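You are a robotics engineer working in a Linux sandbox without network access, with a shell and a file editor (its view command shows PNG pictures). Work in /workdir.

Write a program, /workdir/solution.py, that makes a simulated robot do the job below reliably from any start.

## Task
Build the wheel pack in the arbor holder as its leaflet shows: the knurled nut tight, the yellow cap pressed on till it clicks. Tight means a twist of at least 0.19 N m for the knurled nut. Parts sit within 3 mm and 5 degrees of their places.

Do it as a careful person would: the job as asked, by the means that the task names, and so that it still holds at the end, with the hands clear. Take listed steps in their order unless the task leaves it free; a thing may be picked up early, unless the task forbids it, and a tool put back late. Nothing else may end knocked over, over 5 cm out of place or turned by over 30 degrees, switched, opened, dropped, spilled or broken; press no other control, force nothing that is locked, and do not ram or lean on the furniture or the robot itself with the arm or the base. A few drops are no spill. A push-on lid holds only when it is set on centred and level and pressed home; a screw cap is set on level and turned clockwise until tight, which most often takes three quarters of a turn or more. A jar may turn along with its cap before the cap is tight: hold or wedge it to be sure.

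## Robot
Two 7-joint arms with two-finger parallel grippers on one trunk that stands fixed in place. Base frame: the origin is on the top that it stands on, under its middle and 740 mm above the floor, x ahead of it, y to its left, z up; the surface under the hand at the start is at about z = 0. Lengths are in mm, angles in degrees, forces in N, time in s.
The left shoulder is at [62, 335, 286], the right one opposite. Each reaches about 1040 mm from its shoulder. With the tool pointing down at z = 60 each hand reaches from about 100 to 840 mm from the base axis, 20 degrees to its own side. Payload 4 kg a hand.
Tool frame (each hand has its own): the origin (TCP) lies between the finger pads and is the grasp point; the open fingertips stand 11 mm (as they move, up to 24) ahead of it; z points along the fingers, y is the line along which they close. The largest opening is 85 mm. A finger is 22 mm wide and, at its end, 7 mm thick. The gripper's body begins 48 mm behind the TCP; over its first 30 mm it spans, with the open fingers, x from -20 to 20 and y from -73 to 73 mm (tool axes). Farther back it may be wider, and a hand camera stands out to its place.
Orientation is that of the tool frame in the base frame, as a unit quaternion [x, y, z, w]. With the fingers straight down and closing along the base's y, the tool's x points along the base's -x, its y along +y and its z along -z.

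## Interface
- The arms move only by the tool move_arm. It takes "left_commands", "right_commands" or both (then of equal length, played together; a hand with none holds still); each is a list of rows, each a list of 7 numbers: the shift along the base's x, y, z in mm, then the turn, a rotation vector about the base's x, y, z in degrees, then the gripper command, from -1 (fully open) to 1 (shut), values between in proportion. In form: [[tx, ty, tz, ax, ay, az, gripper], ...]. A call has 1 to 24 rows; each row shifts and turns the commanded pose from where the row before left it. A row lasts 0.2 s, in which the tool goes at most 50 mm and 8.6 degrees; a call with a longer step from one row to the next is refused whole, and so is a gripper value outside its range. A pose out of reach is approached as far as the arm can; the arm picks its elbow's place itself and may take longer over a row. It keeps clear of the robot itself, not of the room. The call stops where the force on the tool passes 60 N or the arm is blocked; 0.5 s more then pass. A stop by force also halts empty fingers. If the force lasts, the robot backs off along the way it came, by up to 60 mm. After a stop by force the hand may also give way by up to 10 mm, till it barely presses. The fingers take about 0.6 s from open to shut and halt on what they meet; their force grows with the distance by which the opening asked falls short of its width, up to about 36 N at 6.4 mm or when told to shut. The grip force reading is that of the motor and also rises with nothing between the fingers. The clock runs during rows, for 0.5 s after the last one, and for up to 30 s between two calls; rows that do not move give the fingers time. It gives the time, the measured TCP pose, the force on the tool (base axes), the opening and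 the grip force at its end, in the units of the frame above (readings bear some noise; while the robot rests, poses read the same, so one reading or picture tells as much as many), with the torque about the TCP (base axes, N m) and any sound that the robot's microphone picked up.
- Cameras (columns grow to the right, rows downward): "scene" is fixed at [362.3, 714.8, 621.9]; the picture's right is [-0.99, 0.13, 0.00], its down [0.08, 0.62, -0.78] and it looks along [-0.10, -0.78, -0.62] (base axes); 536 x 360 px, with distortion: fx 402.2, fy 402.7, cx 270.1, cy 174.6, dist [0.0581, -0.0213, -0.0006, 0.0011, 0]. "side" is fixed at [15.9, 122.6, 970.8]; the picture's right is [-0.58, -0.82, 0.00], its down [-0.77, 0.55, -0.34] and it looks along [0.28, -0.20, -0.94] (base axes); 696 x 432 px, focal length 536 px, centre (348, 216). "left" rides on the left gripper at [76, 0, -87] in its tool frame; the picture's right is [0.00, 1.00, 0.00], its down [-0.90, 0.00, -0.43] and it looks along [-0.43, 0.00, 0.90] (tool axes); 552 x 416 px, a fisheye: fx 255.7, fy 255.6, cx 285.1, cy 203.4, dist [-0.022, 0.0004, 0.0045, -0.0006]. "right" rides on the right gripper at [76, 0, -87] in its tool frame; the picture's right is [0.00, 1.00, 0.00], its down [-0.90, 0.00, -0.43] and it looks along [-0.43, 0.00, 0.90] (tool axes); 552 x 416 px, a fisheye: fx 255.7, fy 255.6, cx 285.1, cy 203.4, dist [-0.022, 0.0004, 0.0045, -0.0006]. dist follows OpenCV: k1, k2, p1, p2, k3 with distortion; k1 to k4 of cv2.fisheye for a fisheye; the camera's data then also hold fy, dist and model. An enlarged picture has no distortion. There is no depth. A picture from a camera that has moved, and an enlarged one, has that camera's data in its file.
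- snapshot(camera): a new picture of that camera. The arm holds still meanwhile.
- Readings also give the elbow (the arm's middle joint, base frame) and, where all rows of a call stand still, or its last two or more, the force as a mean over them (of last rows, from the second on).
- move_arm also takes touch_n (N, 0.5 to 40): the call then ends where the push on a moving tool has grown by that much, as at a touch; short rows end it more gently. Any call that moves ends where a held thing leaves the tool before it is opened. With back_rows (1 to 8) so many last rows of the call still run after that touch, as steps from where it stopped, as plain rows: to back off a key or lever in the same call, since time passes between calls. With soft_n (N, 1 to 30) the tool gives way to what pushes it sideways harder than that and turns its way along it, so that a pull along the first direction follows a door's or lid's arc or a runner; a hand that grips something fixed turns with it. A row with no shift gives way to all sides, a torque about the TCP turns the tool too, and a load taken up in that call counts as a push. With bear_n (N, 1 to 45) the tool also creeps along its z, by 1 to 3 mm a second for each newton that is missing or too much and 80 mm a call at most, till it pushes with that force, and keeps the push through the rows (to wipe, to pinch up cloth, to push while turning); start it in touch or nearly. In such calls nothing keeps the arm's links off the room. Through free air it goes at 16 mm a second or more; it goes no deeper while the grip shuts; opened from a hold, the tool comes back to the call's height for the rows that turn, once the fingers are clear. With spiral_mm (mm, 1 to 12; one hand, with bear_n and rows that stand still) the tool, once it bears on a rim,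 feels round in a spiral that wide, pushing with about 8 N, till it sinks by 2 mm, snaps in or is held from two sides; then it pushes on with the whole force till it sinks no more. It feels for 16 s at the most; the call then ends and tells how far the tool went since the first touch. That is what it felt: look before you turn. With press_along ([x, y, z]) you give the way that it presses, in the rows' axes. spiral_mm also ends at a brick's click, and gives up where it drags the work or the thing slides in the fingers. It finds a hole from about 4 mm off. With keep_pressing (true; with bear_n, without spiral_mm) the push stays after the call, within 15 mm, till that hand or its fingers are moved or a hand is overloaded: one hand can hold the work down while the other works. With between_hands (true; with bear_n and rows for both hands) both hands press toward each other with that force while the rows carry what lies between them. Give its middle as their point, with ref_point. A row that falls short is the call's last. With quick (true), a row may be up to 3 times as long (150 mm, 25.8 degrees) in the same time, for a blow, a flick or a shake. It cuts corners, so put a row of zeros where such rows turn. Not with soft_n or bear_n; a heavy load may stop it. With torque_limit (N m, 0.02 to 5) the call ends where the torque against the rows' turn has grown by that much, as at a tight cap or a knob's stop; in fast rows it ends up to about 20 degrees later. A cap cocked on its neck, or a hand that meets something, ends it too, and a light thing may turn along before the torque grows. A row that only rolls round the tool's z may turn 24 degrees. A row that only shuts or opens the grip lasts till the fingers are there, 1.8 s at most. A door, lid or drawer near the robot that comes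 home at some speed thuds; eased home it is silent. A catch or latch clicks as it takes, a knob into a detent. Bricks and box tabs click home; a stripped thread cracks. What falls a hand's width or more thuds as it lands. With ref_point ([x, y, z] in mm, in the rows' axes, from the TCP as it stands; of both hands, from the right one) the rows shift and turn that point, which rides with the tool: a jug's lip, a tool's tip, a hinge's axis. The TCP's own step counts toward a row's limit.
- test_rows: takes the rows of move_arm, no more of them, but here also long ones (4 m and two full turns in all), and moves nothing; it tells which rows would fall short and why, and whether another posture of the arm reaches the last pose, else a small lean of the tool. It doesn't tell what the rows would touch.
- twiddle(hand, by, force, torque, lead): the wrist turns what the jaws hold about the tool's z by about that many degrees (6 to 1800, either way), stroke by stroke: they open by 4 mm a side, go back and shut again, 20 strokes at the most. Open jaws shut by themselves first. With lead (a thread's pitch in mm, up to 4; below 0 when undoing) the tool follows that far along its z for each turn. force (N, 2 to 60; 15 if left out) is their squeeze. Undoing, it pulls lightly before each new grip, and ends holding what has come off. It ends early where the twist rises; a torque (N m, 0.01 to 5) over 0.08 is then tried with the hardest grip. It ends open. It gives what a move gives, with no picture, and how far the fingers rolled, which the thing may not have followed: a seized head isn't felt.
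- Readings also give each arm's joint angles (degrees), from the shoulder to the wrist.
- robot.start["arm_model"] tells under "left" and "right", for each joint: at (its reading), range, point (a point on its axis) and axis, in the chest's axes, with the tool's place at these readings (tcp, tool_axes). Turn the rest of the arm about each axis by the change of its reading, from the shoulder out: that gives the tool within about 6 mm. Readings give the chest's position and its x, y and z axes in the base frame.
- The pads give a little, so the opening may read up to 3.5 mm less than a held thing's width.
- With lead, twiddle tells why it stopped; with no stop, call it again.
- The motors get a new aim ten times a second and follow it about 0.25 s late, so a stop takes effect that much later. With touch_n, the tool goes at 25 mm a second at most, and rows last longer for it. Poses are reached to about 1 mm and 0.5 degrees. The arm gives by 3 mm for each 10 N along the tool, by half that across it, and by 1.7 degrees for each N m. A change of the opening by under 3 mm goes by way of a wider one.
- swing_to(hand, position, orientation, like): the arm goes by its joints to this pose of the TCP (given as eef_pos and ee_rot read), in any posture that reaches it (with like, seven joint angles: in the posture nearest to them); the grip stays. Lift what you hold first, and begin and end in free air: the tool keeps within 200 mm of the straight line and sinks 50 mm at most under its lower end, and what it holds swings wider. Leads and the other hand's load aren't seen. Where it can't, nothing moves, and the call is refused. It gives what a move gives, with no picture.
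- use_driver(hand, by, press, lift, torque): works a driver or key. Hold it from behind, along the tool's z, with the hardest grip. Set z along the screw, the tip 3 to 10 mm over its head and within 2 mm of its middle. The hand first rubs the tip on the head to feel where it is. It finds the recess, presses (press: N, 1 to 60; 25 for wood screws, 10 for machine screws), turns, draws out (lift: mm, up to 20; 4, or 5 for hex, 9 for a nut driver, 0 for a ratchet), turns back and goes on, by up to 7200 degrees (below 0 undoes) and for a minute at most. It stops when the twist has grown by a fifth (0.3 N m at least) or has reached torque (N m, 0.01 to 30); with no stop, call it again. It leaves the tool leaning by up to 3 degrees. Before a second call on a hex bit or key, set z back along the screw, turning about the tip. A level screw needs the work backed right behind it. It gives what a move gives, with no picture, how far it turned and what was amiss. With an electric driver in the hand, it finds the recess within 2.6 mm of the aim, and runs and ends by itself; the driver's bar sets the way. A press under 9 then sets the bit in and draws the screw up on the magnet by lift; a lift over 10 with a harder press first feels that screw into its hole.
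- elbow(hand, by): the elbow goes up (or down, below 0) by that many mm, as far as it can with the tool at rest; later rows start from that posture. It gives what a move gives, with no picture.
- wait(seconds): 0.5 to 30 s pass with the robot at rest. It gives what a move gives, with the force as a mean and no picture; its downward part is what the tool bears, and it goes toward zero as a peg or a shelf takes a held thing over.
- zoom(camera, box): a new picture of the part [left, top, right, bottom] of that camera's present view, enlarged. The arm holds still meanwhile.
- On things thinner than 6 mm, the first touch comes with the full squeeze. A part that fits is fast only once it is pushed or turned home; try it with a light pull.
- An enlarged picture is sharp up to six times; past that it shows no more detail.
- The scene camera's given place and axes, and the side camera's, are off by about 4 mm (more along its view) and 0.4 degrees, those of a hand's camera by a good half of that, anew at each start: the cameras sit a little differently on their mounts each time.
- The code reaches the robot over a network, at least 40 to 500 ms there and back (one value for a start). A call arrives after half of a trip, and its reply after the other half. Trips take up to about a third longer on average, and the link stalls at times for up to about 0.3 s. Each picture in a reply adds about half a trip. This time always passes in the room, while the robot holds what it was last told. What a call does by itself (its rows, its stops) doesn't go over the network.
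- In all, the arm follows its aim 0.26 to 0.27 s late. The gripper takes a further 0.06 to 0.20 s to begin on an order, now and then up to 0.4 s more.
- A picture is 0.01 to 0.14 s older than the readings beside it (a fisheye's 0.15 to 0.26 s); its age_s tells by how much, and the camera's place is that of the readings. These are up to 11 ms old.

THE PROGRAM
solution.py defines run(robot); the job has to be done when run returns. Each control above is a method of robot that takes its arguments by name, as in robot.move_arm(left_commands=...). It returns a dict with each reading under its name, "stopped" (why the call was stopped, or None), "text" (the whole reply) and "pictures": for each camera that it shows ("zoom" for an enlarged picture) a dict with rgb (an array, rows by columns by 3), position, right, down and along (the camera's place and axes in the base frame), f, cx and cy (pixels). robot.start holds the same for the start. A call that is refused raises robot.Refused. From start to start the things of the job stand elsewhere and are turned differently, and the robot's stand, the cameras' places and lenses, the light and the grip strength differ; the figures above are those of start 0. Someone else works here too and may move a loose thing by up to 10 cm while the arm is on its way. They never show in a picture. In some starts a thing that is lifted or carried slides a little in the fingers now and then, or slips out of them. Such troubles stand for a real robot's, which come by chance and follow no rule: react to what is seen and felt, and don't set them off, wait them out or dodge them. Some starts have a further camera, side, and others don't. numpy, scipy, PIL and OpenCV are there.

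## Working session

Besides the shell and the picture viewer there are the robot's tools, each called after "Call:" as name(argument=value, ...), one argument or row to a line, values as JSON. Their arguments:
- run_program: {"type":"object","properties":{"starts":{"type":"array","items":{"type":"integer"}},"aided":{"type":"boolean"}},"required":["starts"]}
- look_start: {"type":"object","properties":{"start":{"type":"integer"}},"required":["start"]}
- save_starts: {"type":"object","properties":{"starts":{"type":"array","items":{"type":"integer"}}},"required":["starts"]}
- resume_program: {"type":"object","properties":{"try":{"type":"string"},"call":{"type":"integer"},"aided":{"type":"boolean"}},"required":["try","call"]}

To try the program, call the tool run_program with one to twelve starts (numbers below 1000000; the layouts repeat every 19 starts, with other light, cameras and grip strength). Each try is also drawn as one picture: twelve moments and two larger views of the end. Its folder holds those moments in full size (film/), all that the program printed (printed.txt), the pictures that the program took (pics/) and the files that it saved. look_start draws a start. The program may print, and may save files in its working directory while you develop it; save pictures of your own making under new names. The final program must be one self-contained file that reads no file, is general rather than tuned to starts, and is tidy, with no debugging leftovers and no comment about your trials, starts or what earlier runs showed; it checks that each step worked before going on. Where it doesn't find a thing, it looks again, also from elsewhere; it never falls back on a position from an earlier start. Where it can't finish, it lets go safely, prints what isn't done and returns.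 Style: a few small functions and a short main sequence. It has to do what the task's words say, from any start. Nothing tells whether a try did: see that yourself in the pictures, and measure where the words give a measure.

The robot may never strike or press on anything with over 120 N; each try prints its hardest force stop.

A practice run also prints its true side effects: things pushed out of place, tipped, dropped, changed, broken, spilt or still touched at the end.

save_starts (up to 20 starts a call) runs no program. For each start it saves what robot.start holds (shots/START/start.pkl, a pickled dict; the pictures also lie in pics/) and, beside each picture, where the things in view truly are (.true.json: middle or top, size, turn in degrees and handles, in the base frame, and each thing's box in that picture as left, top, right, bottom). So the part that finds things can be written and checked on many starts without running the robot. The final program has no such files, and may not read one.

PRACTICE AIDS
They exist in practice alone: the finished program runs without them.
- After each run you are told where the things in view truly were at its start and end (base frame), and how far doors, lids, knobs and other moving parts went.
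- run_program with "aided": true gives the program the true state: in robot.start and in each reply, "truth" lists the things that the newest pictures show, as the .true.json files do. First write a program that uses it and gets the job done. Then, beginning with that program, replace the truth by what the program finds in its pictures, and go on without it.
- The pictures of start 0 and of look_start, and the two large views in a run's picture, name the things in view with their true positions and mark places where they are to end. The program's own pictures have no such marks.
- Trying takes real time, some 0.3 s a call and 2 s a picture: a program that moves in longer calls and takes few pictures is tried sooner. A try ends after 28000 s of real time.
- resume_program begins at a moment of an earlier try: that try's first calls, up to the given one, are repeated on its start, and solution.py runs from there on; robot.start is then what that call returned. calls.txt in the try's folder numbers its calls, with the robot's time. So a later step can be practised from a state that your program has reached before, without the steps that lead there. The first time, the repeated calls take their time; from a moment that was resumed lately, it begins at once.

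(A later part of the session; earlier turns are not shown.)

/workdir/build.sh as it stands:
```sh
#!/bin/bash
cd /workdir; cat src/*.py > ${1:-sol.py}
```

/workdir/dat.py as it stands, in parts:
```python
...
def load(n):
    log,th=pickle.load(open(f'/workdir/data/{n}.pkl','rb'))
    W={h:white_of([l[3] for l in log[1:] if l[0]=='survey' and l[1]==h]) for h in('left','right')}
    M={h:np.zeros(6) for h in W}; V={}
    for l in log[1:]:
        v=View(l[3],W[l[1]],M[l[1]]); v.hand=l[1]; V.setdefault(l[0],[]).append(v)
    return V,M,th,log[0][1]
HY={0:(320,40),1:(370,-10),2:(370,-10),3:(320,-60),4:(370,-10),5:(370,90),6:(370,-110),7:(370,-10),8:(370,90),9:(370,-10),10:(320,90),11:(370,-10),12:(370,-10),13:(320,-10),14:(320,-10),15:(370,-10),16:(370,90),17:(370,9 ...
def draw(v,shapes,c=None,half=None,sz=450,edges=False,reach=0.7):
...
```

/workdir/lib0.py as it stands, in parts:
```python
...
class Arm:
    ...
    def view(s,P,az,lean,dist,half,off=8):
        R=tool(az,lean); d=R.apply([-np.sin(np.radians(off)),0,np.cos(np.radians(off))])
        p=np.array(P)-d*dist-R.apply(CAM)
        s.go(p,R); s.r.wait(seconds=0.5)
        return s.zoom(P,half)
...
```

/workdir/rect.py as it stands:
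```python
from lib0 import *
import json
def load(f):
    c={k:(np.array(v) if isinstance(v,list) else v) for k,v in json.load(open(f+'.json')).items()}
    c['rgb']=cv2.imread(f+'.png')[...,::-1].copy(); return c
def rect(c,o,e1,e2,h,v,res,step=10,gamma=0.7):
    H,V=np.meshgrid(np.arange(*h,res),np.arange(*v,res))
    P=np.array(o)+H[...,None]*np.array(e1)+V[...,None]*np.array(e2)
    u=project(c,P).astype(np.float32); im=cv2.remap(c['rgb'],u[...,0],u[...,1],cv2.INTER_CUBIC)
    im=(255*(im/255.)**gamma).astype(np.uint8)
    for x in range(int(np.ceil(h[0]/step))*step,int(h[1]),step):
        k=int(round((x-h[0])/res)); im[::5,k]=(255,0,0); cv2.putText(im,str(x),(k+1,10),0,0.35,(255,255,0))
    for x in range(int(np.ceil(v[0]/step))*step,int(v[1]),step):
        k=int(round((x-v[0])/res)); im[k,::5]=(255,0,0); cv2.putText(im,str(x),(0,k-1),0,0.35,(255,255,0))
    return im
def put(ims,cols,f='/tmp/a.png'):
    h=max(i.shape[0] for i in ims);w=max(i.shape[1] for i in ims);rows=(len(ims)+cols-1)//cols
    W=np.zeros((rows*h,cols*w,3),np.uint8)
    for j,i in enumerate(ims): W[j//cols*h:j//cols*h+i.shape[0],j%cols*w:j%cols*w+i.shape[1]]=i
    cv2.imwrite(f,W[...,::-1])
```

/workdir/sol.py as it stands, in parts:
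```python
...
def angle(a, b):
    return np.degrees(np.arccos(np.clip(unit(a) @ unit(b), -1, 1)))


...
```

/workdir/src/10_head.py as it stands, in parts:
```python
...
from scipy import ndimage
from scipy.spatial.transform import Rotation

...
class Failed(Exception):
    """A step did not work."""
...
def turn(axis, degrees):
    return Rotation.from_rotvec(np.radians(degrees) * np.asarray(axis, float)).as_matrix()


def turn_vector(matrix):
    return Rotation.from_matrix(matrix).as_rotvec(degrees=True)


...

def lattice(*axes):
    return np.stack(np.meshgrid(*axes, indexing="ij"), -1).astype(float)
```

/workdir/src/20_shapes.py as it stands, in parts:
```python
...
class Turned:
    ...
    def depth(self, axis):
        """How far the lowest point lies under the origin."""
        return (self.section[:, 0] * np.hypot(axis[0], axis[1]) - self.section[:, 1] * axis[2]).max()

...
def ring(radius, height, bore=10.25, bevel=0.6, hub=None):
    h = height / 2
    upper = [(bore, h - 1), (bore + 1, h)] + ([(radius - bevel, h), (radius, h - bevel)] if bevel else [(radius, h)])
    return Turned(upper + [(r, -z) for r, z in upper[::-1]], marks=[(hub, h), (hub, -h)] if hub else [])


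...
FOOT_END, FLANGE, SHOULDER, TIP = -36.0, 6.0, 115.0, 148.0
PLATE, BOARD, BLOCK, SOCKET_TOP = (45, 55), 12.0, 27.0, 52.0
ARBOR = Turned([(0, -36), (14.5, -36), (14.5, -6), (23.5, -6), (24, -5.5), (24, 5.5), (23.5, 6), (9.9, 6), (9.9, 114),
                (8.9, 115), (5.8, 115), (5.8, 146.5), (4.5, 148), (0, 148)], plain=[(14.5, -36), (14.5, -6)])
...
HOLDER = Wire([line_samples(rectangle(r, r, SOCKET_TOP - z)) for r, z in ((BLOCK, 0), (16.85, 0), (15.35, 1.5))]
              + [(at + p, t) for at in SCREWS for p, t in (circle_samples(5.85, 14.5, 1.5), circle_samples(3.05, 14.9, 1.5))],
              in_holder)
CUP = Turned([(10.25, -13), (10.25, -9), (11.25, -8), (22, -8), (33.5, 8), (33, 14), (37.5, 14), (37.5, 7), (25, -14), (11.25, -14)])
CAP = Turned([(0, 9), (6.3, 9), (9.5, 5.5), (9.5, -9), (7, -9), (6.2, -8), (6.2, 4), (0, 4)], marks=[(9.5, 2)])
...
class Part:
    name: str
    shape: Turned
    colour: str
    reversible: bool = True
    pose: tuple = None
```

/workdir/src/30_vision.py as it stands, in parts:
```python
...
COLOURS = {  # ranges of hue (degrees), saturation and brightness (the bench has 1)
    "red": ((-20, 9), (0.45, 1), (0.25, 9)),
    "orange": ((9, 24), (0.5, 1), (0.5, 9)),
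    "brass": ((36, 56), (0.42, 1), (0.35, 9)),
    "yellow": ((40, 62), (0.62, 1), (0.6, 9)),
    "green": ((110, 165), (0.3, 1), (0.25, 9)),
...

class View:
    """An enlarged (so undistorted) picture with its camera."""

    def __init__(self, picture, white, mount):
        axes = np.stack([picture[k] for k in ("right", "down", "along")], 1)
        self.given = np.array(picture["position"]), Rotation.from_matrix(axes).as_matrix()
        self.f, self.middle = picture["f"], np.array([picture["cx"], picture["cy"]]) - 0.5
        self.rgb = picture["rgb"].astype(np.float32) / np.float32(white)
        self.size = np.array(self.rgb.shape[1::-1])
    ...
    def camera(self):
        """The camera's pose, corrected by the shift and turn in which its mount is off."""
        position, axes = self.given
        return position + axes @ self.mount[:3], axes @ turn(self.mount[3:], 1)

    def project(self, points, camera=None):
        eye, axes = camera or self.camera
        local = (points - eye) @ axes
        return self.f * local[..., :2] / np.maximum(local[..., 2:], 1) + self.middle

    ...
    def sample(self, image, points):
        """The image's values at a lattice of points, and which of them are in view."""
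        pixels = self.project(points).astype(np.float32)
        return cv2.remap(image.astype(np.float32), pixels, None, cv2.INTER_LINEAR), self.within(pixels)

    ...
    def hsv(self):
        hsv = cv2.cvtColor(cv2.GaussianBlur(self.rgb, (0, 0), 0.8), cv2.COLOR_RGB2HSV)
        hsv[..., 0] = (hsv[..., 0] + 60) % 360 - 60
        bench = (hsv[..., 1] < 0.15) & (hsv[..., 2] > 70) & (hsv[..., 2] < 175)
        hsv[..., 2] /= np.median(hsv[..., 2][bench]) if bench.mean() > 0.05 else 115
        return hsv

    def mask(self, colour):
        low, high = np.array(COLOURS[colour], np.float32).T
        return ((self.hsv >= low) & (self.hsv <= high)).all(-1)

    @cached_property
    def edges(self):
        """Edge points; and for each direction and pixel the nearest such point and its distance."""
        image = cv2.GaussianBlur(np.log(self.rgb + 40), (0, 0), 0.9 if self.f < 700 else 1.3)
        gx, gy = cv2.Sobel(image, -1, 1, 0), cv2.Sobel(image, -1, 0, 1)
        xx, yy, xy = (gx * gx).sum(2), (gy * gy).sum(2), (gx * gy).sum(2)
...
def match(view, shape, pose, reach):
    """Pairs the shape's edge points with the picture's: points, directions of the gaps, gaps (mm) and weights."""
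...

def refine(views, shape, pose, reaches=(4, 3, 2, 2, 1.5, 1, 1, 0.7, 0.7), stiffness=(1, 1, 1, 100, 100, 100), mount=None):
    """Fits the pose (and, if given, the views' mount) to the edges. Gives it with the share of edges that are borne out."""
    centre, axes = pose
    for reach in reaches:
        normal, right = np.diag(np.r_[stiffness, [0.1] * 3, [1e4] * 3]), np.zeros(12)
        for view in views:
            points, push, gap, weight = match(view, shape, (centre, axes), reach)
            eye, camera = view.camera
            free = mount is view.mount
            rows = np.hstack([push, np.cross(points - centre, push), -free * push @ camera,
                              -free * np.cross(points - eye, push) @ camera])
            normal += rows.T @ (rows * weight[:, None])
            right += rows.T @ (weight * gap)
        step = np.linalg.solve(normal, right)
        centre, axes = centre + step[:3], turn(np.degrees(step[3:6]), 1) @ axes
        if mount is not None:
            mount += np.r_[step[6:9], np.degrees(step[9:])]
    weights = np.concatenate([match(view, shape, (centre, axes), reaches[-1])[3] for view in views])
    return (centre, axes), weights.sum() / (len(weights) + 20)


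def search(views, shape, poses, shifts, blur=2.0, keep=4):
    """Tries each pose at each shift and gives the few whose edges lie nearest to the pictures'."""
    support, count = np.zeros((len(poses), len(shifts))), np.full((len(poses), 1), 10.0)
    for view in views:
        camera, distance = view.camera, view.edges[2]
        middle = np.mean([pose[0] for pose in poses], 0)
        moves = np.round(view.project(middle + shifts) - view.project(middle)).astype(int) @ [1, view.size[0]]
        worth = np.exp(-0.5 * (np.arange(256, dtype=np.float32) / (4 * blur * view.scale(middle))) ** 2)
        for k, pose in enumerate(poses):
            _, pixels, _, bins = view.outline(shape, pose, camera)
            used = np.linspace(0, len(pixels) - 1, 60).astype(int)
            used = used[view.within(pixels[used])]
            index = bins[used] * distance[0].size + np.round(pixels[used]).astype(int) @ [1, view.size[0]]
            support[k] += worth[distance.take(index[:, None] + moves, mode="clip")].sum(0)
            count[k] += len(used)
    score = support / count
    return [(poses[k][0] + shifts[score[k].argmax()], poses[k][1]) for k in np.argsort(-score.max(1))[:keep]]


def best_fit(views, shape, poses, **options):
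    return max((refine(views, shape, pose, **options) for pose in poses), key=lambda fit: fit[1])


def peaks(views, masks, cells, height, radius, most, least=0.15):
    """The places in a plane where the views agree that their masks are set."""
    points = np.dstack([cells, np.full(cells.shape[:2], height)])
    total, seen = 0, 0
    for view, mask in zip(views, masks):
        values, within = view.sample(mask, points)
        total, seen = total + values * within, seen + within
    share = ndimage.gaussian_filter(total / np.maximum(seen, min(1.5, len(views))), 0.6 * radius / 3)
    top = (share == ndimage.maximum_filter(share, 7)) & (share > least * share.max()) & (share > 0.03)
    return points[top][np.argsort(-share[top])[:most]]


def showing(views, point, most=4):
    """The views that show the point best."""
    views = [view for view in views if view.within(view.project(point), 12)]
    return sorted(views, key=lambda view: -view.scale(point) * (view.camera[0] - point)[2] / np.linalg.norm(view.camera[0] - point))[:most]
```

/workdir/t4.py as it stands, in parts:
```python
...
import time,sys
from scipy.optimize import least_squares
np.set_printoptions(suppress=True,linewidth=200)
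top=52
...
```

View /tmp/a.png

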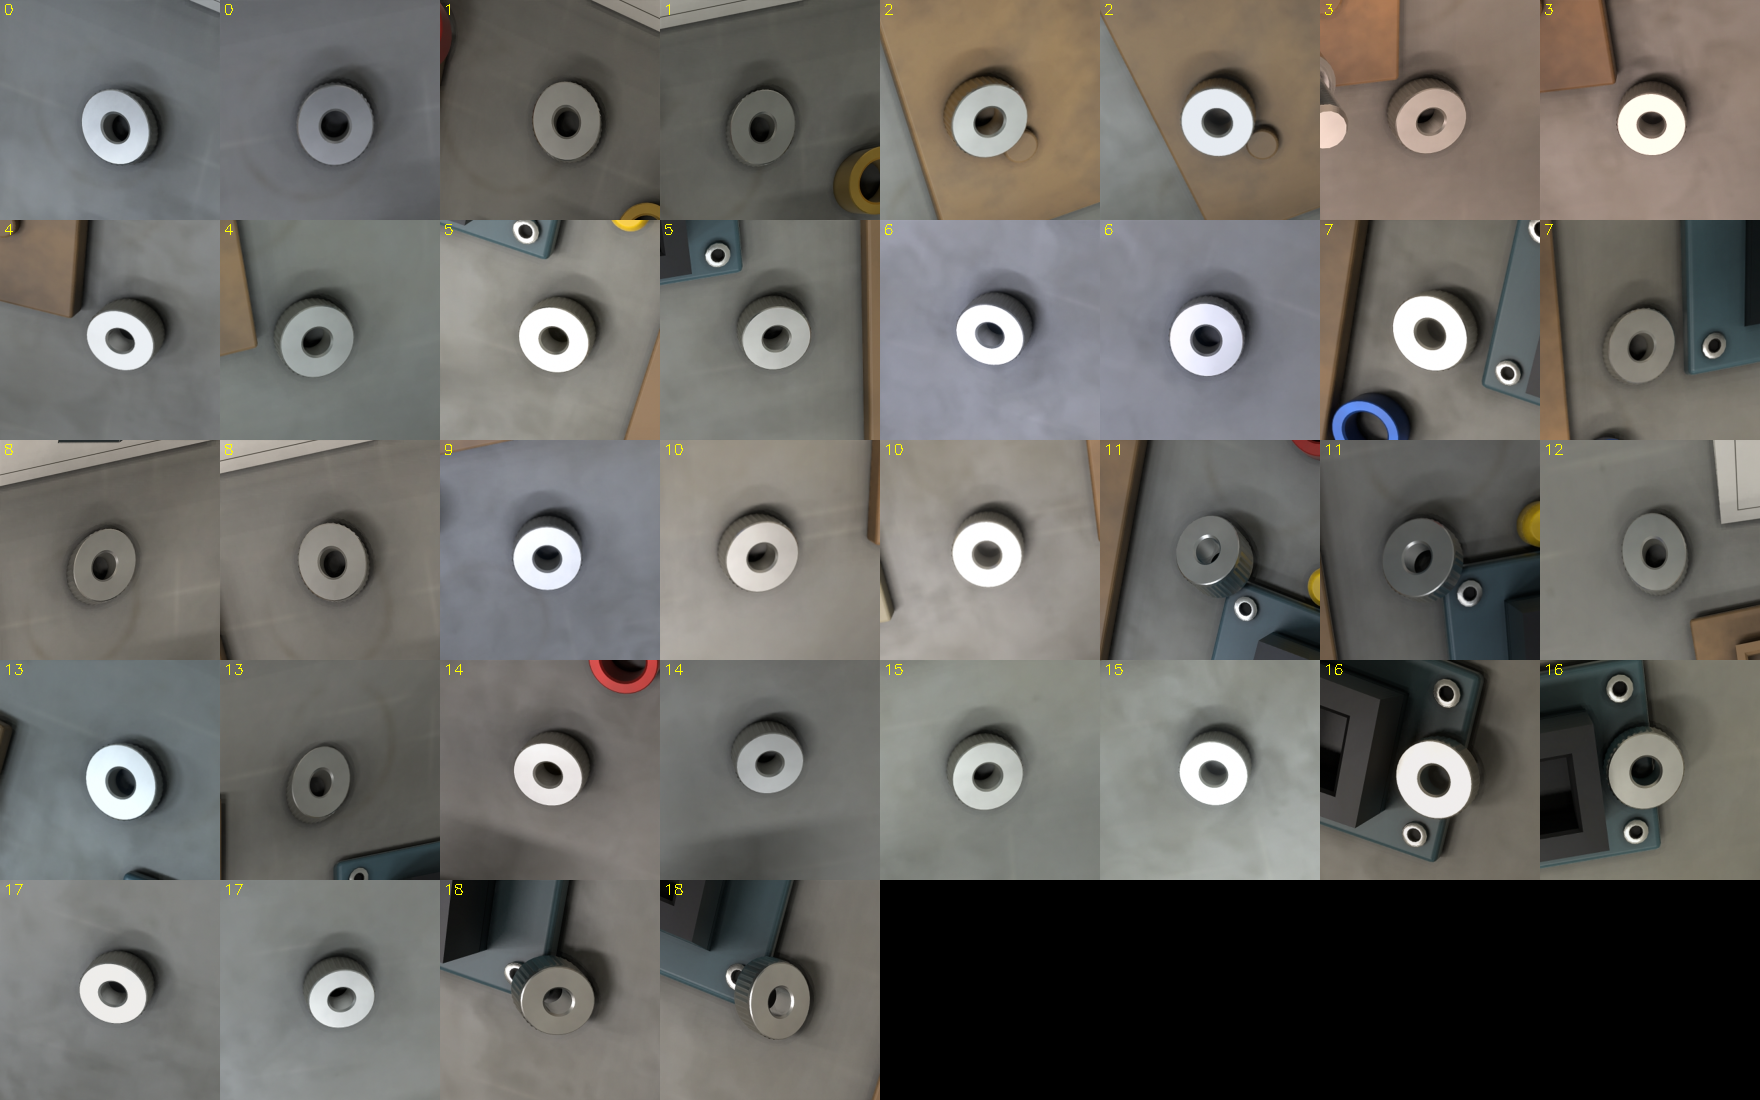

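```bash
cd /workdir; python3 - <<'E'
s=open('src/30_vision.py').read()
a=s.index("def refine(");b=s.index("def search(")
s=s[:a]+'''def refine(views, shape, pose, reaches=(4, 3, 2, 2, 1.5, 1, 1, 0.7, 0.7), freedom=np.eye(6)):
    """Fits the pose to the edges by the motions that freedom's rows allow. Gives it with the share of edges borne out."""
    centre, axes = pose
    for reach in reaches:
        points, push, gap, weight = (np.concatenate(c) for c in zip(*(match(v, shape, (centre, axes), reach) for v in views)))
        rows = np.hstack([push, np.cross(points - centre, push) / 20]) @ freedom.T
        step = np.linalg.solve(rows.T @ (rows * weight[:, None]) + 0.2 * np.eye(len(freedom)), rows.T @ (weight * gap)) @ freedom
        centre, axes = centre + step[:3], turn(step[3:] / 20, np.degrees(1)) @ axes
    weights = np.concatenate([match(view, shape, (centre, axes), reaches[-1])[3] for view in views])
    return (centre, axes), weights.sum() / (len(weights) + 20)


'''+s[b:]
s=s.replace('''        position, axes = self.given
        return position + axes @ self.mount[:3], axes @ turn(self.mount[3:], 1)
''','''        return mounted(self.given, self.mount)
''')
s=s.replace('''class View:''','''def mounted(camera, error):
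    position, axes = camera
    return position + axes @ error[:3], axes @ turn(error[3:], 1)


class View:''')
s=s.replace('''    def mask(self, colour):
        low, high = np.array(COLOURS[colour], np.float32).T
        return ((self.hsv >= low) & (self.hsv <= high)).all(-1)
''','''    def mask(self, colour):
        low, high = np.array(COLOURS[colour], np.float32).T
        return ((self.hsv >= low) & (self.hsv <= high)).all(-1)

    def contrast(self):
        """Where grey is much lighter or darker than its surroundings."""
        light = np.uint8(np.clip(50 * np.log(self.hsv[..., 2] + 0.05) + 160, 0, 255))
        return (cv2.absdiff(light, cv2.medianBlur(light, 71)) > 12) & (self.hsv[..., 1] < 0.25)
''')
open('src/30_vision.py','w').write(s)
s=open('src/10_head.py').read()
s=s.replace("from scipy.spatial","from scipy.optimize import least_squares\nfrom scipy.spatial")
open('src/10_head.py','w').write(s)
E
cat > src/40_finding.py <<'E'
# ---------------------------------------------------------------- finding things

CELL = 2
CELLS = lattice(np.arange(0, 760, CELL), np.arange(-660, 660, CELL))
FLAT = np.eye(6)[[0, 1, 5]]
UPRIGHT = np.eye(6)[[0, 1, 2, 5]]


def around(reach, step, heights=(0,)):
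    span = np.arange(-reach, reach + 0.01, step)
    return lattice(span, span, heights).reshape(-1, 3)


def find_holder(views):
    fits = []
    for seed in peaks(views, [view.mask("teal") for view in views], BOARD, 45, 3):
        near, poses = showing(views, seed), [(seed * [1, 1, 0], turn(Z, yaw)) for yaw in range(-90, 90, 5)]
        fits.append(best_fit(near, HOLDER, search(near, HOLDER, poses, around(30, 2)), freedom=FLAT))
    if not fits:
        raise Failed("the holder was not found")
    return max(fits, key=lambda fit: fit[1])[0]


def calibrate(views, rough):
    """From one camera's views of the holder from several sides: the holder's pose, and how the camera's mount is off."""
    marks = lattice((-30, 30), (-30, 30), (BOARD, SOCKET_TOP)).reshape(-1, 3)
    poses = [(rough[0] + z * Z, rough[1] @ turn(Z, yaw)) for z in range(-9, 10, 3) for yaw in (-1.5, 0, 1.5)]
    fits = [best_fit([view], HOLDER, search([view], HOLDER, poses, around(12, 0.6), blur=0.5),
                     reaches=(1, 1, 0.7, 0.7, 0.5, 0.5), freedom=UPRIGHT) for view in views]
    seen = [(view, view.project(placed(pose, marks))) for view, (pose, score) in zip(views, fits) if score > 0.35]
    if len(seen) < 3:
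        raise Failed("the holder does not show well enough to measure it")

    def holder(x):
        return rough[0] + [x[0], x[1], 0], rough[1] @ turn(Z, x[2])

    def errors(x):
        gaps = [view.project(placed(holder(x), marks), mounted(view.given, x[3:])) - pixels for view, pixels in seen]
        return np.r_[np.ravel(gaps), x[3:] / [2, 2, 3, 0.25, 0.25, 0.25]]

    x = least_squares(errors, np.zeros(9), loss="soft_l1").x
    return holder(x), x[3:]


def resting_poses(part, point):
    """The ways in which the part may rest on the bench, its middle over the point."""
    if part.shape is ARBOR:
        tilts, step = (0, 91, 97), 6
    else:
        tilts, step = range(0, 91 if part.reversible else 181, 15), 15
    axes = [turn(Z, yaw) @ turn(Y, tilt) for tilt in tilts
            for yaw in np.linspace(0, 360, 1 + int(360 / step * np.sin(np.radians(tilt))), endpoint=False)]
    return [(point * [1, 1, 0] + Z * part.shape.depth(a[:, 2]), a) for a in axes]


def colour_share(views, part, pose):
    """How much of the part's surface at this pose has the part's colour."""
    skin = part.shape.skin[::7]
    points = placed(pose, skin[(np.abs(skin[:, 2]) <= FLANGE) | (part.shape is not ARBOR)])[None]
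    values, seen = zip(*(view.sample(view.mask(part.colour), points) for view in views))
    return (np.array(values) * seen).sum() / (np.sum(seen) + 1)


def fit_near(views, part, point):
    """The pose near the point that explains the views best, and its score."""
    floors = (PEDESTAL, BOARD, 0) if part.shape.radius > 24 else (BOARD, 0)
    pose, score = best_fit(views, part.shape, search(views, part.shape, resting_poses(part, point), around(16, 2, floors)))
    return pose, score * min(1.0, colour_share(views, part, pose) / 0.4)


def find(views, part, others):
    """Looks for the part all over the views, away from the other parts. Gives its likeliest pose and the score."""
    masks = [view.contrast() if part.colour == "grey" else view.mask(part.colour) for view in views]
    height = PEDESTAL + 10 if part.shape.radius > 24 else 20
    seeds = peaks(views, masks, height, min(part.shape.radius, 30), 6 if part.colour not in ("grey", "black") else 30)
    fits = [(None, 0)]
    for seed in seeds:
        near = showing(views, seed)
        if len(near) > 1 and not any(other.covers(seed) for other in others):
            fits.append(fit_near(near, part, seed))
    return sorted(fits,key=lambda fit: -fit[1])


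E
python3 - <<'E'
s=open('/workdir/src/30_vision.py').read()
s=s.replace("def peaks(views, masks, cells, height","def peaks(views, masks, height").replace("np.dstack([cells, np.full(cells.shape[:2], height)])","np.dstack([CELLS, np.full(CELLS.shape[:2], height)])").replace("0.6 * radius / 3)","0.6 * radius / CELL)")
open('/workdir/src/30_vision.py','w').write(s)
s=open('/workdir/src/10_head.py').read()
s=s.replace('''def lattice(''','''def placed(pose, points):
    return pose[0] + points @ pose[1].T


def lattice(''')
open('/workdir/src/10_head.py','w').write(s)
s=open('/workdir/src/20_shapes.py').read()
s=s.replace("PLATE, BOARD, BLOCK, SOCKET_TOP = (45, 55), 12.0, 27.0, 52.0","PLATE, BLOCK, SOCKET_TOP, BOARD, PEDESTAL = (45, 55), 27.0, 52.0, 12.0, 24.0")
s=s.replace('''    pose: tuple = None
''','''    pose: tuple = None

    def covers(self, point):
        return np.linalg.norm((placed(self.pose, self.shape.skin[::9]) - point)[:, :2], axis=1).min() < 4


def kit():
    """The parts in the leaflet's order."""
    return [Part("arbor", ARBOR, "black", reversible=False),
            Part("blue spacer", ring(16, 15), "blue"),
            Part("wide wheel", ring(30, 12, hub=22.5), "orange"),
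            Part("black spacer", ring(16, 24), "black"),
            Part("narrow wheel", ring(25, 8, hub=17.5), "green"),
            Part("red spacer", ring(16, 18), "red"),
            Part("cup wheel", CUP, "grey", reversible=False),
            Part("brass bush", ring(16, 28), "brass"),
            Part("knurled nut", ring(17, 16, bore=6.1), "grey"),
            Part("yellow cap", CAP, "yellow", reversible=False)]

''')
open('/workdir/src/20_shapes.py','w').write(s)
E
./build.sh; cat > t7.py <<'E'
from dat import *
import time,sys
np.set_printoptions(suppress=True,linewidth=200)
cal={}
for n in range(19,38):
    V,M,th,st=load(n);t=time.time();H=np.array([*HY[n%19],0.])-[5,0,0]
    r=find_holder(V['survey']);o=f"{n} {(r[0]-H).round(1)} {turn_vector(r[1])[2]:.1f} "
    cal[n]={}
    for h in M:
        if 'holder' not in V: cal[n][h]=(r,M[h]);continue
        try:
            p,m=calibrate([v for v in V['holder'] if v.hand==h],r);cal[n][h]=(p,m);o+=f"| {(p[0]-H)[:2].round(1)} {turn_vector(p[1])[2]:.1f} {m.round(1)}"
        except Failed as e: o+=str(e);cal[n][h]=(r,M[h])
    print(o,round(time.time()-t,1))
pickle.dump(cal,open('data/cal.pkl','wb'))
E
python3 t7.py
```

```text
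19 [-3.7  1.6  0. ] -0.0 | [0.3 1.4] -0.0 [-0.6 -2.8 -3.2  0.1  0.  -0. ]| [-0.5  0.7] 0.0 [ 1.  -2.3  2.1  0.1 -0.   0.1] 1.9
20 [-1.2  6.2  0. ] -0.1  1.0
21 [0.2 2.1 0. ] 0.6 | [0.7 1.2] -0.0 [-0.5  0.2 -0.5  0.  -0.1  0.1]| [0.1 0.3] 0.1 [ 0.6  1.  -1.9 -0.1  0.  -0. ] 1.6
22 [-0.6  1.5  0. ] 0.1 | [ 0.6 -0.4] -0.1 [ 0.1 -1.2  2.   0.   0.   0. ]| [0.2 0.3] 0.1 [ 1.8 -0.6  1.6 -0.  -0.   0.1] 1.7
23 [-3.8 -0.   0. ] 0.1 | [-0.3 -0.8] 0.1 [ 0.1 -2.  -3.3  0.1  0.1 -0.2]| [ 0.9 -0.3] -0.1 [-0.7 -1.6 -4.4  0.1 -0.1  0.3] 1.7
24 [-4.3 -2.5  0. ] -0.1  1.2
25 [-1.   1.2  0. ] 0.1 | [-1.1  0.4] 0.1 [ 0.3  0.2 -0.7 -0.   0.1 -0.1]| [-0.7 -0.4] 0.1 [ 1.4  0.3  0.1 -0.   0.1 -0.1] 1.8
26 [11.  10.8  0. ] -89.1 the holder does not show well enough to measure itthe holder does not show well enough to measure it 1.7
27 [ -1.7 -10.5   0. ] -0.6 | [ 0.3 -1.7] -0.5 [-0.  -0.8 -2.8  0.1 -0.2  0.6]the holder does not show well enough to measure it 1.7
28 [ 1.8 -2.8  0. ] -0.1 | [-0.7 -0.4] 0.0 [-0.3 -0.5 -2.7 -0.   0.  -0. ]| [ 0.6 -0.3] -0.1 [-0.8  0.   1.7 -0.  -0.1  0.1] 1.7
29 [-1.1  0.8  0. ] 0.1 | [-1.  -0.1] 0.1 [ 0.8  0.9 -2.6  0.   0.1 -0.2]| [-0.  -0.7] 0.0 [-0.   0.6 -0.7  0.   0.  -0. ] 1.8
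30 [0.5 8.7 0. ] -90.5 the holder does not show well enough to measure itthe holder does not show well enough to measure it 1.5
31 [ 0.1 -0.7  0. ] 0.1 | [-1.5  0.6] -0.1 [ 0.1 -0.5  3.4 -0.1 -0.   0.1]| [-1.4 -0.6] -0.0 [-0.7  0.6 -0.9 -0.  -0.   0. ] 1.6
32 [0.4 0.8 0. ] -0.3 | [-0.1 -0. ] -0.1 [ 2.3 -0.6  2.1  0.   0.   0.1]| [0. 1.] 0.1 [ 0.   0.3 -3.   0.   0.  -0.1] 1.7
33 [2.3 0.2 0. ] -0.3 | [-0.5 -1.2] 0.1 [-1.1  4.1 -1.2 -0.1  0.  -0.2]| [ 0.2 -0.8] 0.1 [ 0.3  2.2 -1.9 -0.1  0.1 -0.2] 1.5
34 [-0.4  1.8  0. ] 0.5 | [-1.1  0.3] -0.0 [-0.2  0.9 -5.1 -0.1 -0.1  0.1]| [-0.4 -0.5] -0.0 [ 0.3  0.1  2.9 -0.  -0.1  0.2] 1.6
35 [-1.1  0.1  0. ] 0.2 | [-1.4 -0.4] 0.2 [ 0.2  1.6 -3.9 -0.1  0.  -0. ]| [-0.1 -0.7] -0.0 [-0.8 -0.4  4.  -0.  -0.  -0. ] 1.6
36 [  0.7 -12.    0. ] -89.3 the holder does not show well enough to measure itthe holder does not show well enough to measure it 1.6
37 [-0.5  1.8  0. ] 0.3 | [-1.1  0.8] 0.2 [ 0.   1.3 -2.4 -0.1  0.1 -0.2]| [-0.9 -0.2] 0.2 [ 0.3  0.5  1.6 -0.   0.1 -0.1] 1.6
```

```bash
cd /workdir; python3 - <<'E'
s=open('/workdir/src/40_finding.py').read()
s=s.replace('''        near, poses = showing(views, seed), [(seed * [1, 1, 0], turn(Z, yaw)) for yaw in range(-90, 90, 5)]
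        fits.append(best_fit(near, HOLDER, search(near, HOLDER, poses, around(30, 2)), freedom=FLAT))
''','''        poses = [(seed * [1, 1, 0], turn(Z, yaw)) for yaw in range(-90, 90, 3)]
        fits += [best_fit([view], HOLDER, search([view], HOLDER, poses, around(30, 1.5), blur=1), reaches=(2, 1.5, 1, 1),
                          freedom=UPRIGHT) for view in showing(views, seed)]
''').replace('''    return max(fits, key=lambda fit: fit[1])[0]
''','''    (centre, axes), _ = max(fits, key=lambda fit: fit[1])
    return centre * [1, 1, 0], axes
''').replace("around(12, 0.6), blur=0.5","around(15, 0.6), blur=0.5")
open('/workdir/src/40_finding.py','w').write(s)
E
./build.sh; python3 t7.py; cat > t8.py <<'E'
from dat import *
import time,sys
np.set_printoptions(suppress=True,linewidth=200)
cal=pickle.load(open('data/cal.pkl','rb'))
TN={'arbor':'wheel arbor','wide wheel':'wide grinding wheel','narrow wheel':'narrow grinding wheel','cup wheel':'cup grinding wheel','yellow cap':'thread cap'}
def ld(n):
    V,M,th,st=load(n)
    for h in M: M[h][:]=cal[n][h][1]
    return V,th
def mid(p,pose): return pose[0]+pose[1][:,2]*(56 if p.name=='arbor' else 0)
if __name__=='__main__':
  found={}
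  for n in map(int,sys.argv[1:]):
    V,th=ld(n);t=time.time();K=kit();done=[];o=f'{n} '
    for i in (2,4,6,0,1,5,7,9,3,8):
        p=K[i];f=find(V['survey'],p,done);T=th[TN.get(p.name,p.name)]
        if f[0][0] is None: o+=f'[{p.name} NONE] ';continue
        p.pose=f[0][0];e=np.linalg.norm(mid(p,p.pose)-T['centre']);tl=angle(p.pose[1][:,2],Z);te=abs(tl-T['tilt'])
        if p.reversible: te=min(te,abs(180-tl-T['tilt']))
        sec=max([s for q,s in f[1:] if q is not None and np.linalg.norm(q[0]-p.pose[0])>15]+[0])
        o+=f"{p.name[:4]} {f[0][1]:.2f}/{sec:.2f}"+(f" ***e{e:.0f},t{te:.0f}" if e>3.5 or te>6 else "")+" | ";done.append(p)
    print(o,round(time.time()-t),flush=True)
E
(python3 t8.py 19 20 21 22 23 24 25 26 27 28 > /tmp/o1 2>&1 &  python3 t8.py 29 30 31 32 33 34 35 36 37 >/tmp/o2 2>&1; wait); cat /tmp/o1 /tmp/o2
```

```text
19 [-4.1  0.9 -0. ] -0.0 | [0.3 1.4] -0.0 [-0.6 -2.8 -3.2  0.1  0.  -0. ]| [-0.5  0.7] 0.0 [ 1.  -2.3  2.1  0.1 -0.   0.1] 2.3
20 [-1.1  6.  -0. ] -0.0  1.2
21 [ 0.2  4.4 -0. ] 0.0 | [0.7 1.2] -0.0 [-0.5  0.2 -0.5  0.  -0.1  0.1]| [0.1 0.3] 0.1 [ 0.6  1.  -1.9 -0.1  0.  -0. ] 1.9
22 [-0.2  0.   0. ] -0.1 | [ 0.6 -0.4] -0.1 [ 0.1 -1.2  2.   0.   0.   0. ]| [0.2 0.3] 0.1 [ 1.8 -0.6  1.6 -0.  -0.   0.1] 2.1
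23 [-4.   2.2  0. ] 0.5 | [-0.3 -0.8] 0.1 [ 0.1 -2.  -3.3  0.1  0.1 -0.2]| [ 0.9 -0.3] -0.1 [-0.7 -1.6 -4.3  0.1 -0.1  0.3] 2.1
24 [-4.2 -3.1 -0. ] -0.2  1.3
25 [-0.9  1.3  0. ] 0.0 | [-1.1  0.4] 0.1 [ 0.3  0.2 -0.7 -0.   0.1 -0.1]| [-0.7 -0.4] 0.1 [ 1.4  0.3  0.1 -0.   0.1 -0.1] 2.2
26 [10.1 14.6 -0. ] -83.8 the holder does not show well enough to measure itthe holder does not show well enough to measure it 2.1
27 [ -1.7 -12.3  -0. ] 0.1 the holder does not show well enough to measure it| [0.7 0.7] 0.3 [-0.3 -2.   2.   0.   0.  -0. ] 1.9
28 [-1.3  1.3  0. ] 1.9 | [-0.7 -0.4] 0.0 [-0.3 -0.5 -2.7 -0.   0.  -0. ]| [ 0.6 -0.3] -0.1 [-0.8  0.   1.7 -0.  -0.1  0.1] 1.9
29 [-0.9  0.9 -0. ] 0.0 | [-1.  -0.1] 0.1 [ 0.8  0.9 -2.6  0.   0.1 -0.2]| [-0.  -0.7] 0.0 [-0.   0.6 -0.7  0.   0.  -0. ] 2.2
30 [ -0. -10.   0.] 0.1 | [-1.3 -0.7] 0.1 [ 0.  -2.  -0.1  0.   0.1 -0.2]| [-0.3 -1.3] -0.0 [ 0.   0.9 -1.3 -0.1  0.  -0.1] 2.0
31 [0.9 0.7 0. ] 1.9 | [-1.5  0.6] -0.1 [ 0.1 -0.5  3.4 -0.1 -0.   0.1]| [-1.4 -0.6] -0.0 [-0.7  0.6 -0.9 -0.  -0.   0. ] 2.1
32 [-0.9  0.5 -0. ] 0.1 | [-0.1 -0. ] -0.1 [ 2.3 -0.6  2.1  0.   0.   0.1]| [0. 1.] 0.1 [ 0.   0.3 -3.   0.   0.  -0.1] 2.1
33 [ 1.6  0.9 -0. ] -0.1 | [-0.5 -1.2] 0.1 [-1.1  4.1 -1.2 -0.1  0.  -0.2]| [ 0.2 -0.8] 0.1 [ 0.3  2.2 -2.  -0.1  0.1 -0.2] 1.8
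34 [ 0.3 -6.1  0. ] -0.1 | [-1.1  0.3] -0.0 [-0.2  0.9 -5.1 -0.1 -0.1  0.1]| [-0.4 -0.5] -0.0 [ 0.3  0.1  2.9 -0.  -0.1  0.2] 2.0
35 [-0.7 -0.4 -0. ] 0.1 | [-1.4 -0.4] 0.2 [ 0.2  1.6 -4.  -0.1  0.  -0. ]| [-0.1 -0.7] -0.0 [-0.8 -0.4  4.  -0.  -0.  -0. ] 1.9
36 [  0.2 -12.5   0. ] -90.2 the holder does not show well enough to measure itthe holder does not show well enough to measure it 2.0
37 [0.4 4.  0. ] -0.1 | [-1.1  0.8] 0.2 [ 0.   1.3 -2.4 -0.1  0.1 -0.2]| [-0.9 -0.2] 0.2 [ 0.3  0.5  1.6 -0.   0.1 -0.1] 1.9
19 wide 0.79/0.03 | narr 0.71/0.00 | cup  0.42/0.38 ***e399,t90 | arbo 0.58/0.35 | blue 0.68/0.24 | red  0.72/0.00 | bras 0.74/0.28 | yell 0.62/0.22 ***e1,t6 | blac 0.73/0.38 | knur 0.58/0.42 |  21
20 wide 0.68/0.00 ***e4,t1 | narr 0.46/0.00 ***e6,t8 | cup  0.62/0.36 ***e4,t1 | arbo 0.69/0.28 ***e4,t0 | blue 0.58/0.28 ***e4,t1 | red  0.37/0.00 ***e10,t15 | bras 0.47/0.38 ***e683,t87 | yell 0.49/0.22 ***e21,t1 | blac 0.75/0.35 ***e4,t1 | knur 0.47/0.43 ***e4,t14 |  20
21 wide 0.79/0.00 | narr 0.73/0.00 | cup  0.59/0.51 ***e5,t3 | arbo 0.66/0.24 | blue 0.66/0.27 | red  0.65/0.00 | bras 0.50/0.22 | yell 0.66/0.20 | blac 0.54/0.39 | knur 0.71/0.51 |  19
22 wide 0.82/0.04 | narr 0.72/0.00 | cup  0.40/0.36 ***e672,t87 | arbo 0.68/0.21 | blue 0.71/0.23 | red  0.80/0.00 | bras 0.63/0.25 | yell 0.68/0.19 ***e3,t7 | blac 0.73/0.36 | knur 0.71/0.48 |  19
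23 wide 0.76/0.00 | narr 0.63/0.00 | cup  0.63/0.46 | arbo 0.62/0.32 | blue 0.59/0.25 | red  0.70/0.00 | bras 0.72/0.31 | yell 0.55/0.23 | blac 0.57/0.49 | knur 0.63/0.53 |  18
24 wide 0.57/0.00 | narr 0.60/0.00 | cup  0.52/0.40 | arbo 0.67/0.25 ***e5,t0 | blue 0.64/0.24 ***e6,t0 | red  0.68/0.00 ***e5,t1 | bras 0.62/0.22 ***e6,t0 | yell 0.37/0.17 | blac 0.63/0.45 ***e7,t1 | knur 0.43/0.38 |  16
25 wide 0.75/0.00 | narr 0.75/0.00 | cup  0.62/0.47 | arbo 0.56/0.24 | blue 0.70/0.26 | red  0.67/0.00 | bras 0.73/0.26 | yell 0.65/0.14 ***e3,t12 | blac 0.71/0.44 | knur 0.69/0.40 |  15
26 wide 0.79/0.00 ***e4,t2 | narr 0.57/0.00 | cup  0.48/0.46 ***e222,t105 | arbo 0.62/0.31 ***e5,t1 | blue 0.58/0.28 ***e5,t3 | red  0.62/0.00 ***e4,t0 | bras 0.42/0.32 ***e4,t10 | yell 0.40/0.19 ***e2,t18 | blac 0.70/0.50 ***e4,t1 | knur 0.58/0.47 ***e4,t2 |  15
27 wide 0.68/0.00 | narr 0.60/0.00 | cup  0.39/0.37 ***e88,t90 | arbo 0.25/0.25 ***e193,t95 | blue 0.72/0.28 ***e4,t0 | red  0.71/0.00 ***e4,t0 | bras 0.37/0.23 ***e8,t10 | yell 0.62/0.24 | blac 0.68/0.37 | knur 0.51/0.42 |  14
28 wide 0.76/0.00 | narr 0.65/0.00 | cup  0.66/0.39 | arbo 0.61/0.24 | blue 0.47/0.28 | red  0.58/0.00 | bras 0.73/0.38 | yell 0.46/0.19 | blac 0.60/0.52 | knur 0.73/0.55 |  15
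29 wide 0.68/0.01 | narr 0.62/0.00 | cup  0.56/0.29 | arbo 0.64/0.28 | blue 0.62/0.24 | red  0.54/0.00 | bras 0.57/0.16 | yell 0.55/0.23 | blac 0.63/0.32 | knur 0.64/0.47 |  20
30 wide 0.80/0.00 | narr 0.78/0.00 | cup  0.48/0.43 ***e269,t104 | arbo 0.60/0.28 | blue 0.69/0.26 | red  0.63/0.00 | bras 0.68/0.40 | yell 0.54/0.21 | blac 0.72/0.35 | knur 0.63/0.49 |  19
31 wide 0.78/0.00 | narr 0.70/0.00 | cup  0.67/0.40 | arbo 0.66/0.20 | blue 0.53/0.26 | red  0.55/0.00 | bras 0.74/0.38 | yell 0.53/0.20 ***e1,t12 | blac 0.52/0.38 | knur 0.61/0.47 ***e3,t6 |  20
32 wide 0.75/0.03 | narr 0.75/0.00 | cup  0.33/0.30 ***e177,t91 | arbo 0.67/0.26 | blue 0.66/0.25 | red  0.74/0.00 | bras 0.69/0.29 | yell 0.48/0.17 | blac 0.66/0.49 | knur 0.62/0.44 |  20
33 wide 0.83/0.03 | narr 0.77/0.00 | cup  0.51/0.42 ***e212,t77 | arbo 0.66/0.29 | blue 0.67/0.25 | red  0.74/0.00 | bras 0.64/0.30 | yell 0.60/0.22 | blac 0.60/0.36 | knur 0.67/0.50 |  19
34 wide 0.76/0.00 | narr 0.74/0.00 | cup  0.45/0.41 ***e220,t104 | arbo 0.67/0.23 | blue 0.69/0.24 | red  0.66/0.00 | bras 0.65/0.35 | yell 0.66/0.23 | blac 0.68/0.44 | knur 0.71/0.47 |  18
35 wide 0.79/0.00 | narr 0.75/0.00 | cup  0.67/0.33 | arbo 0.71/0.25 | blue 0.66/0.28 | red  0.69/0.00 | bras 0.64/0.19 | yell 0.55/0.23 | blac 0.61/0.33 | knur 0.60/0.45 |  16
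36 wide 0.77/0.00 | narr 0.72/0.00 | cup  0.54/0.39 ***e416,t78 | arbo 0.56/0.27 ***e4,t0 | blue 0.69/0.26 ***e4,t0 | red  0.73/0.00 ***e4,t1 | bras 0.70/0.19 ***e4,t1 | yell 0.56/0.18 | blac 0.42/0.34 ***e284,t86 | knur 0.66/0.50 ***e4,t2 |  15
37 wide 0.75/0.04 | narr 0.68/0.00 | cup  0.53/0.42 ***e9,t4 | arbo 0.61/0.21 | blue 0.62/0.25 | red  0.62/0.00 | bras 0.66/0.31 | yell 0.57/0.21 | blac 0.62/0.37 | knur 0.61/0.51 |  15
```

```bash
cd /workdir; cat > t9.py <<'E'
from t8 import *
out=[]
for n in (26,27,36):
    V,M,th,st=load(n);H=np.array([*HY[n%19],0.])-[5,0,0]
    r=find_holder(V['survey']);print(peaks(V['survey'], [view.mask("teal") for view in V['survey']], BOARD, 45, 3)-H)
    for v in showing(V['survey'],H)[:2]:
        out.append(draw(v,[(HOLDER,r)],H,90,edges=False))
        im=draw(v,[],H,90,edges=True);out.append(im)
put(out,4)
E
python3 t9.py
```

```text
[[  -1.   34.   12.]
 [   7.  -34.   12.]
 [ 201. -126.   12.]]
[[  -1.  -40.   12.]
 [ 197. -148.   12.]
 [   5.  526.   12.]]
[[   1.  -38.   12.]
 [ 195. -148.   12.]
 [   9.  522.   12.]]
```

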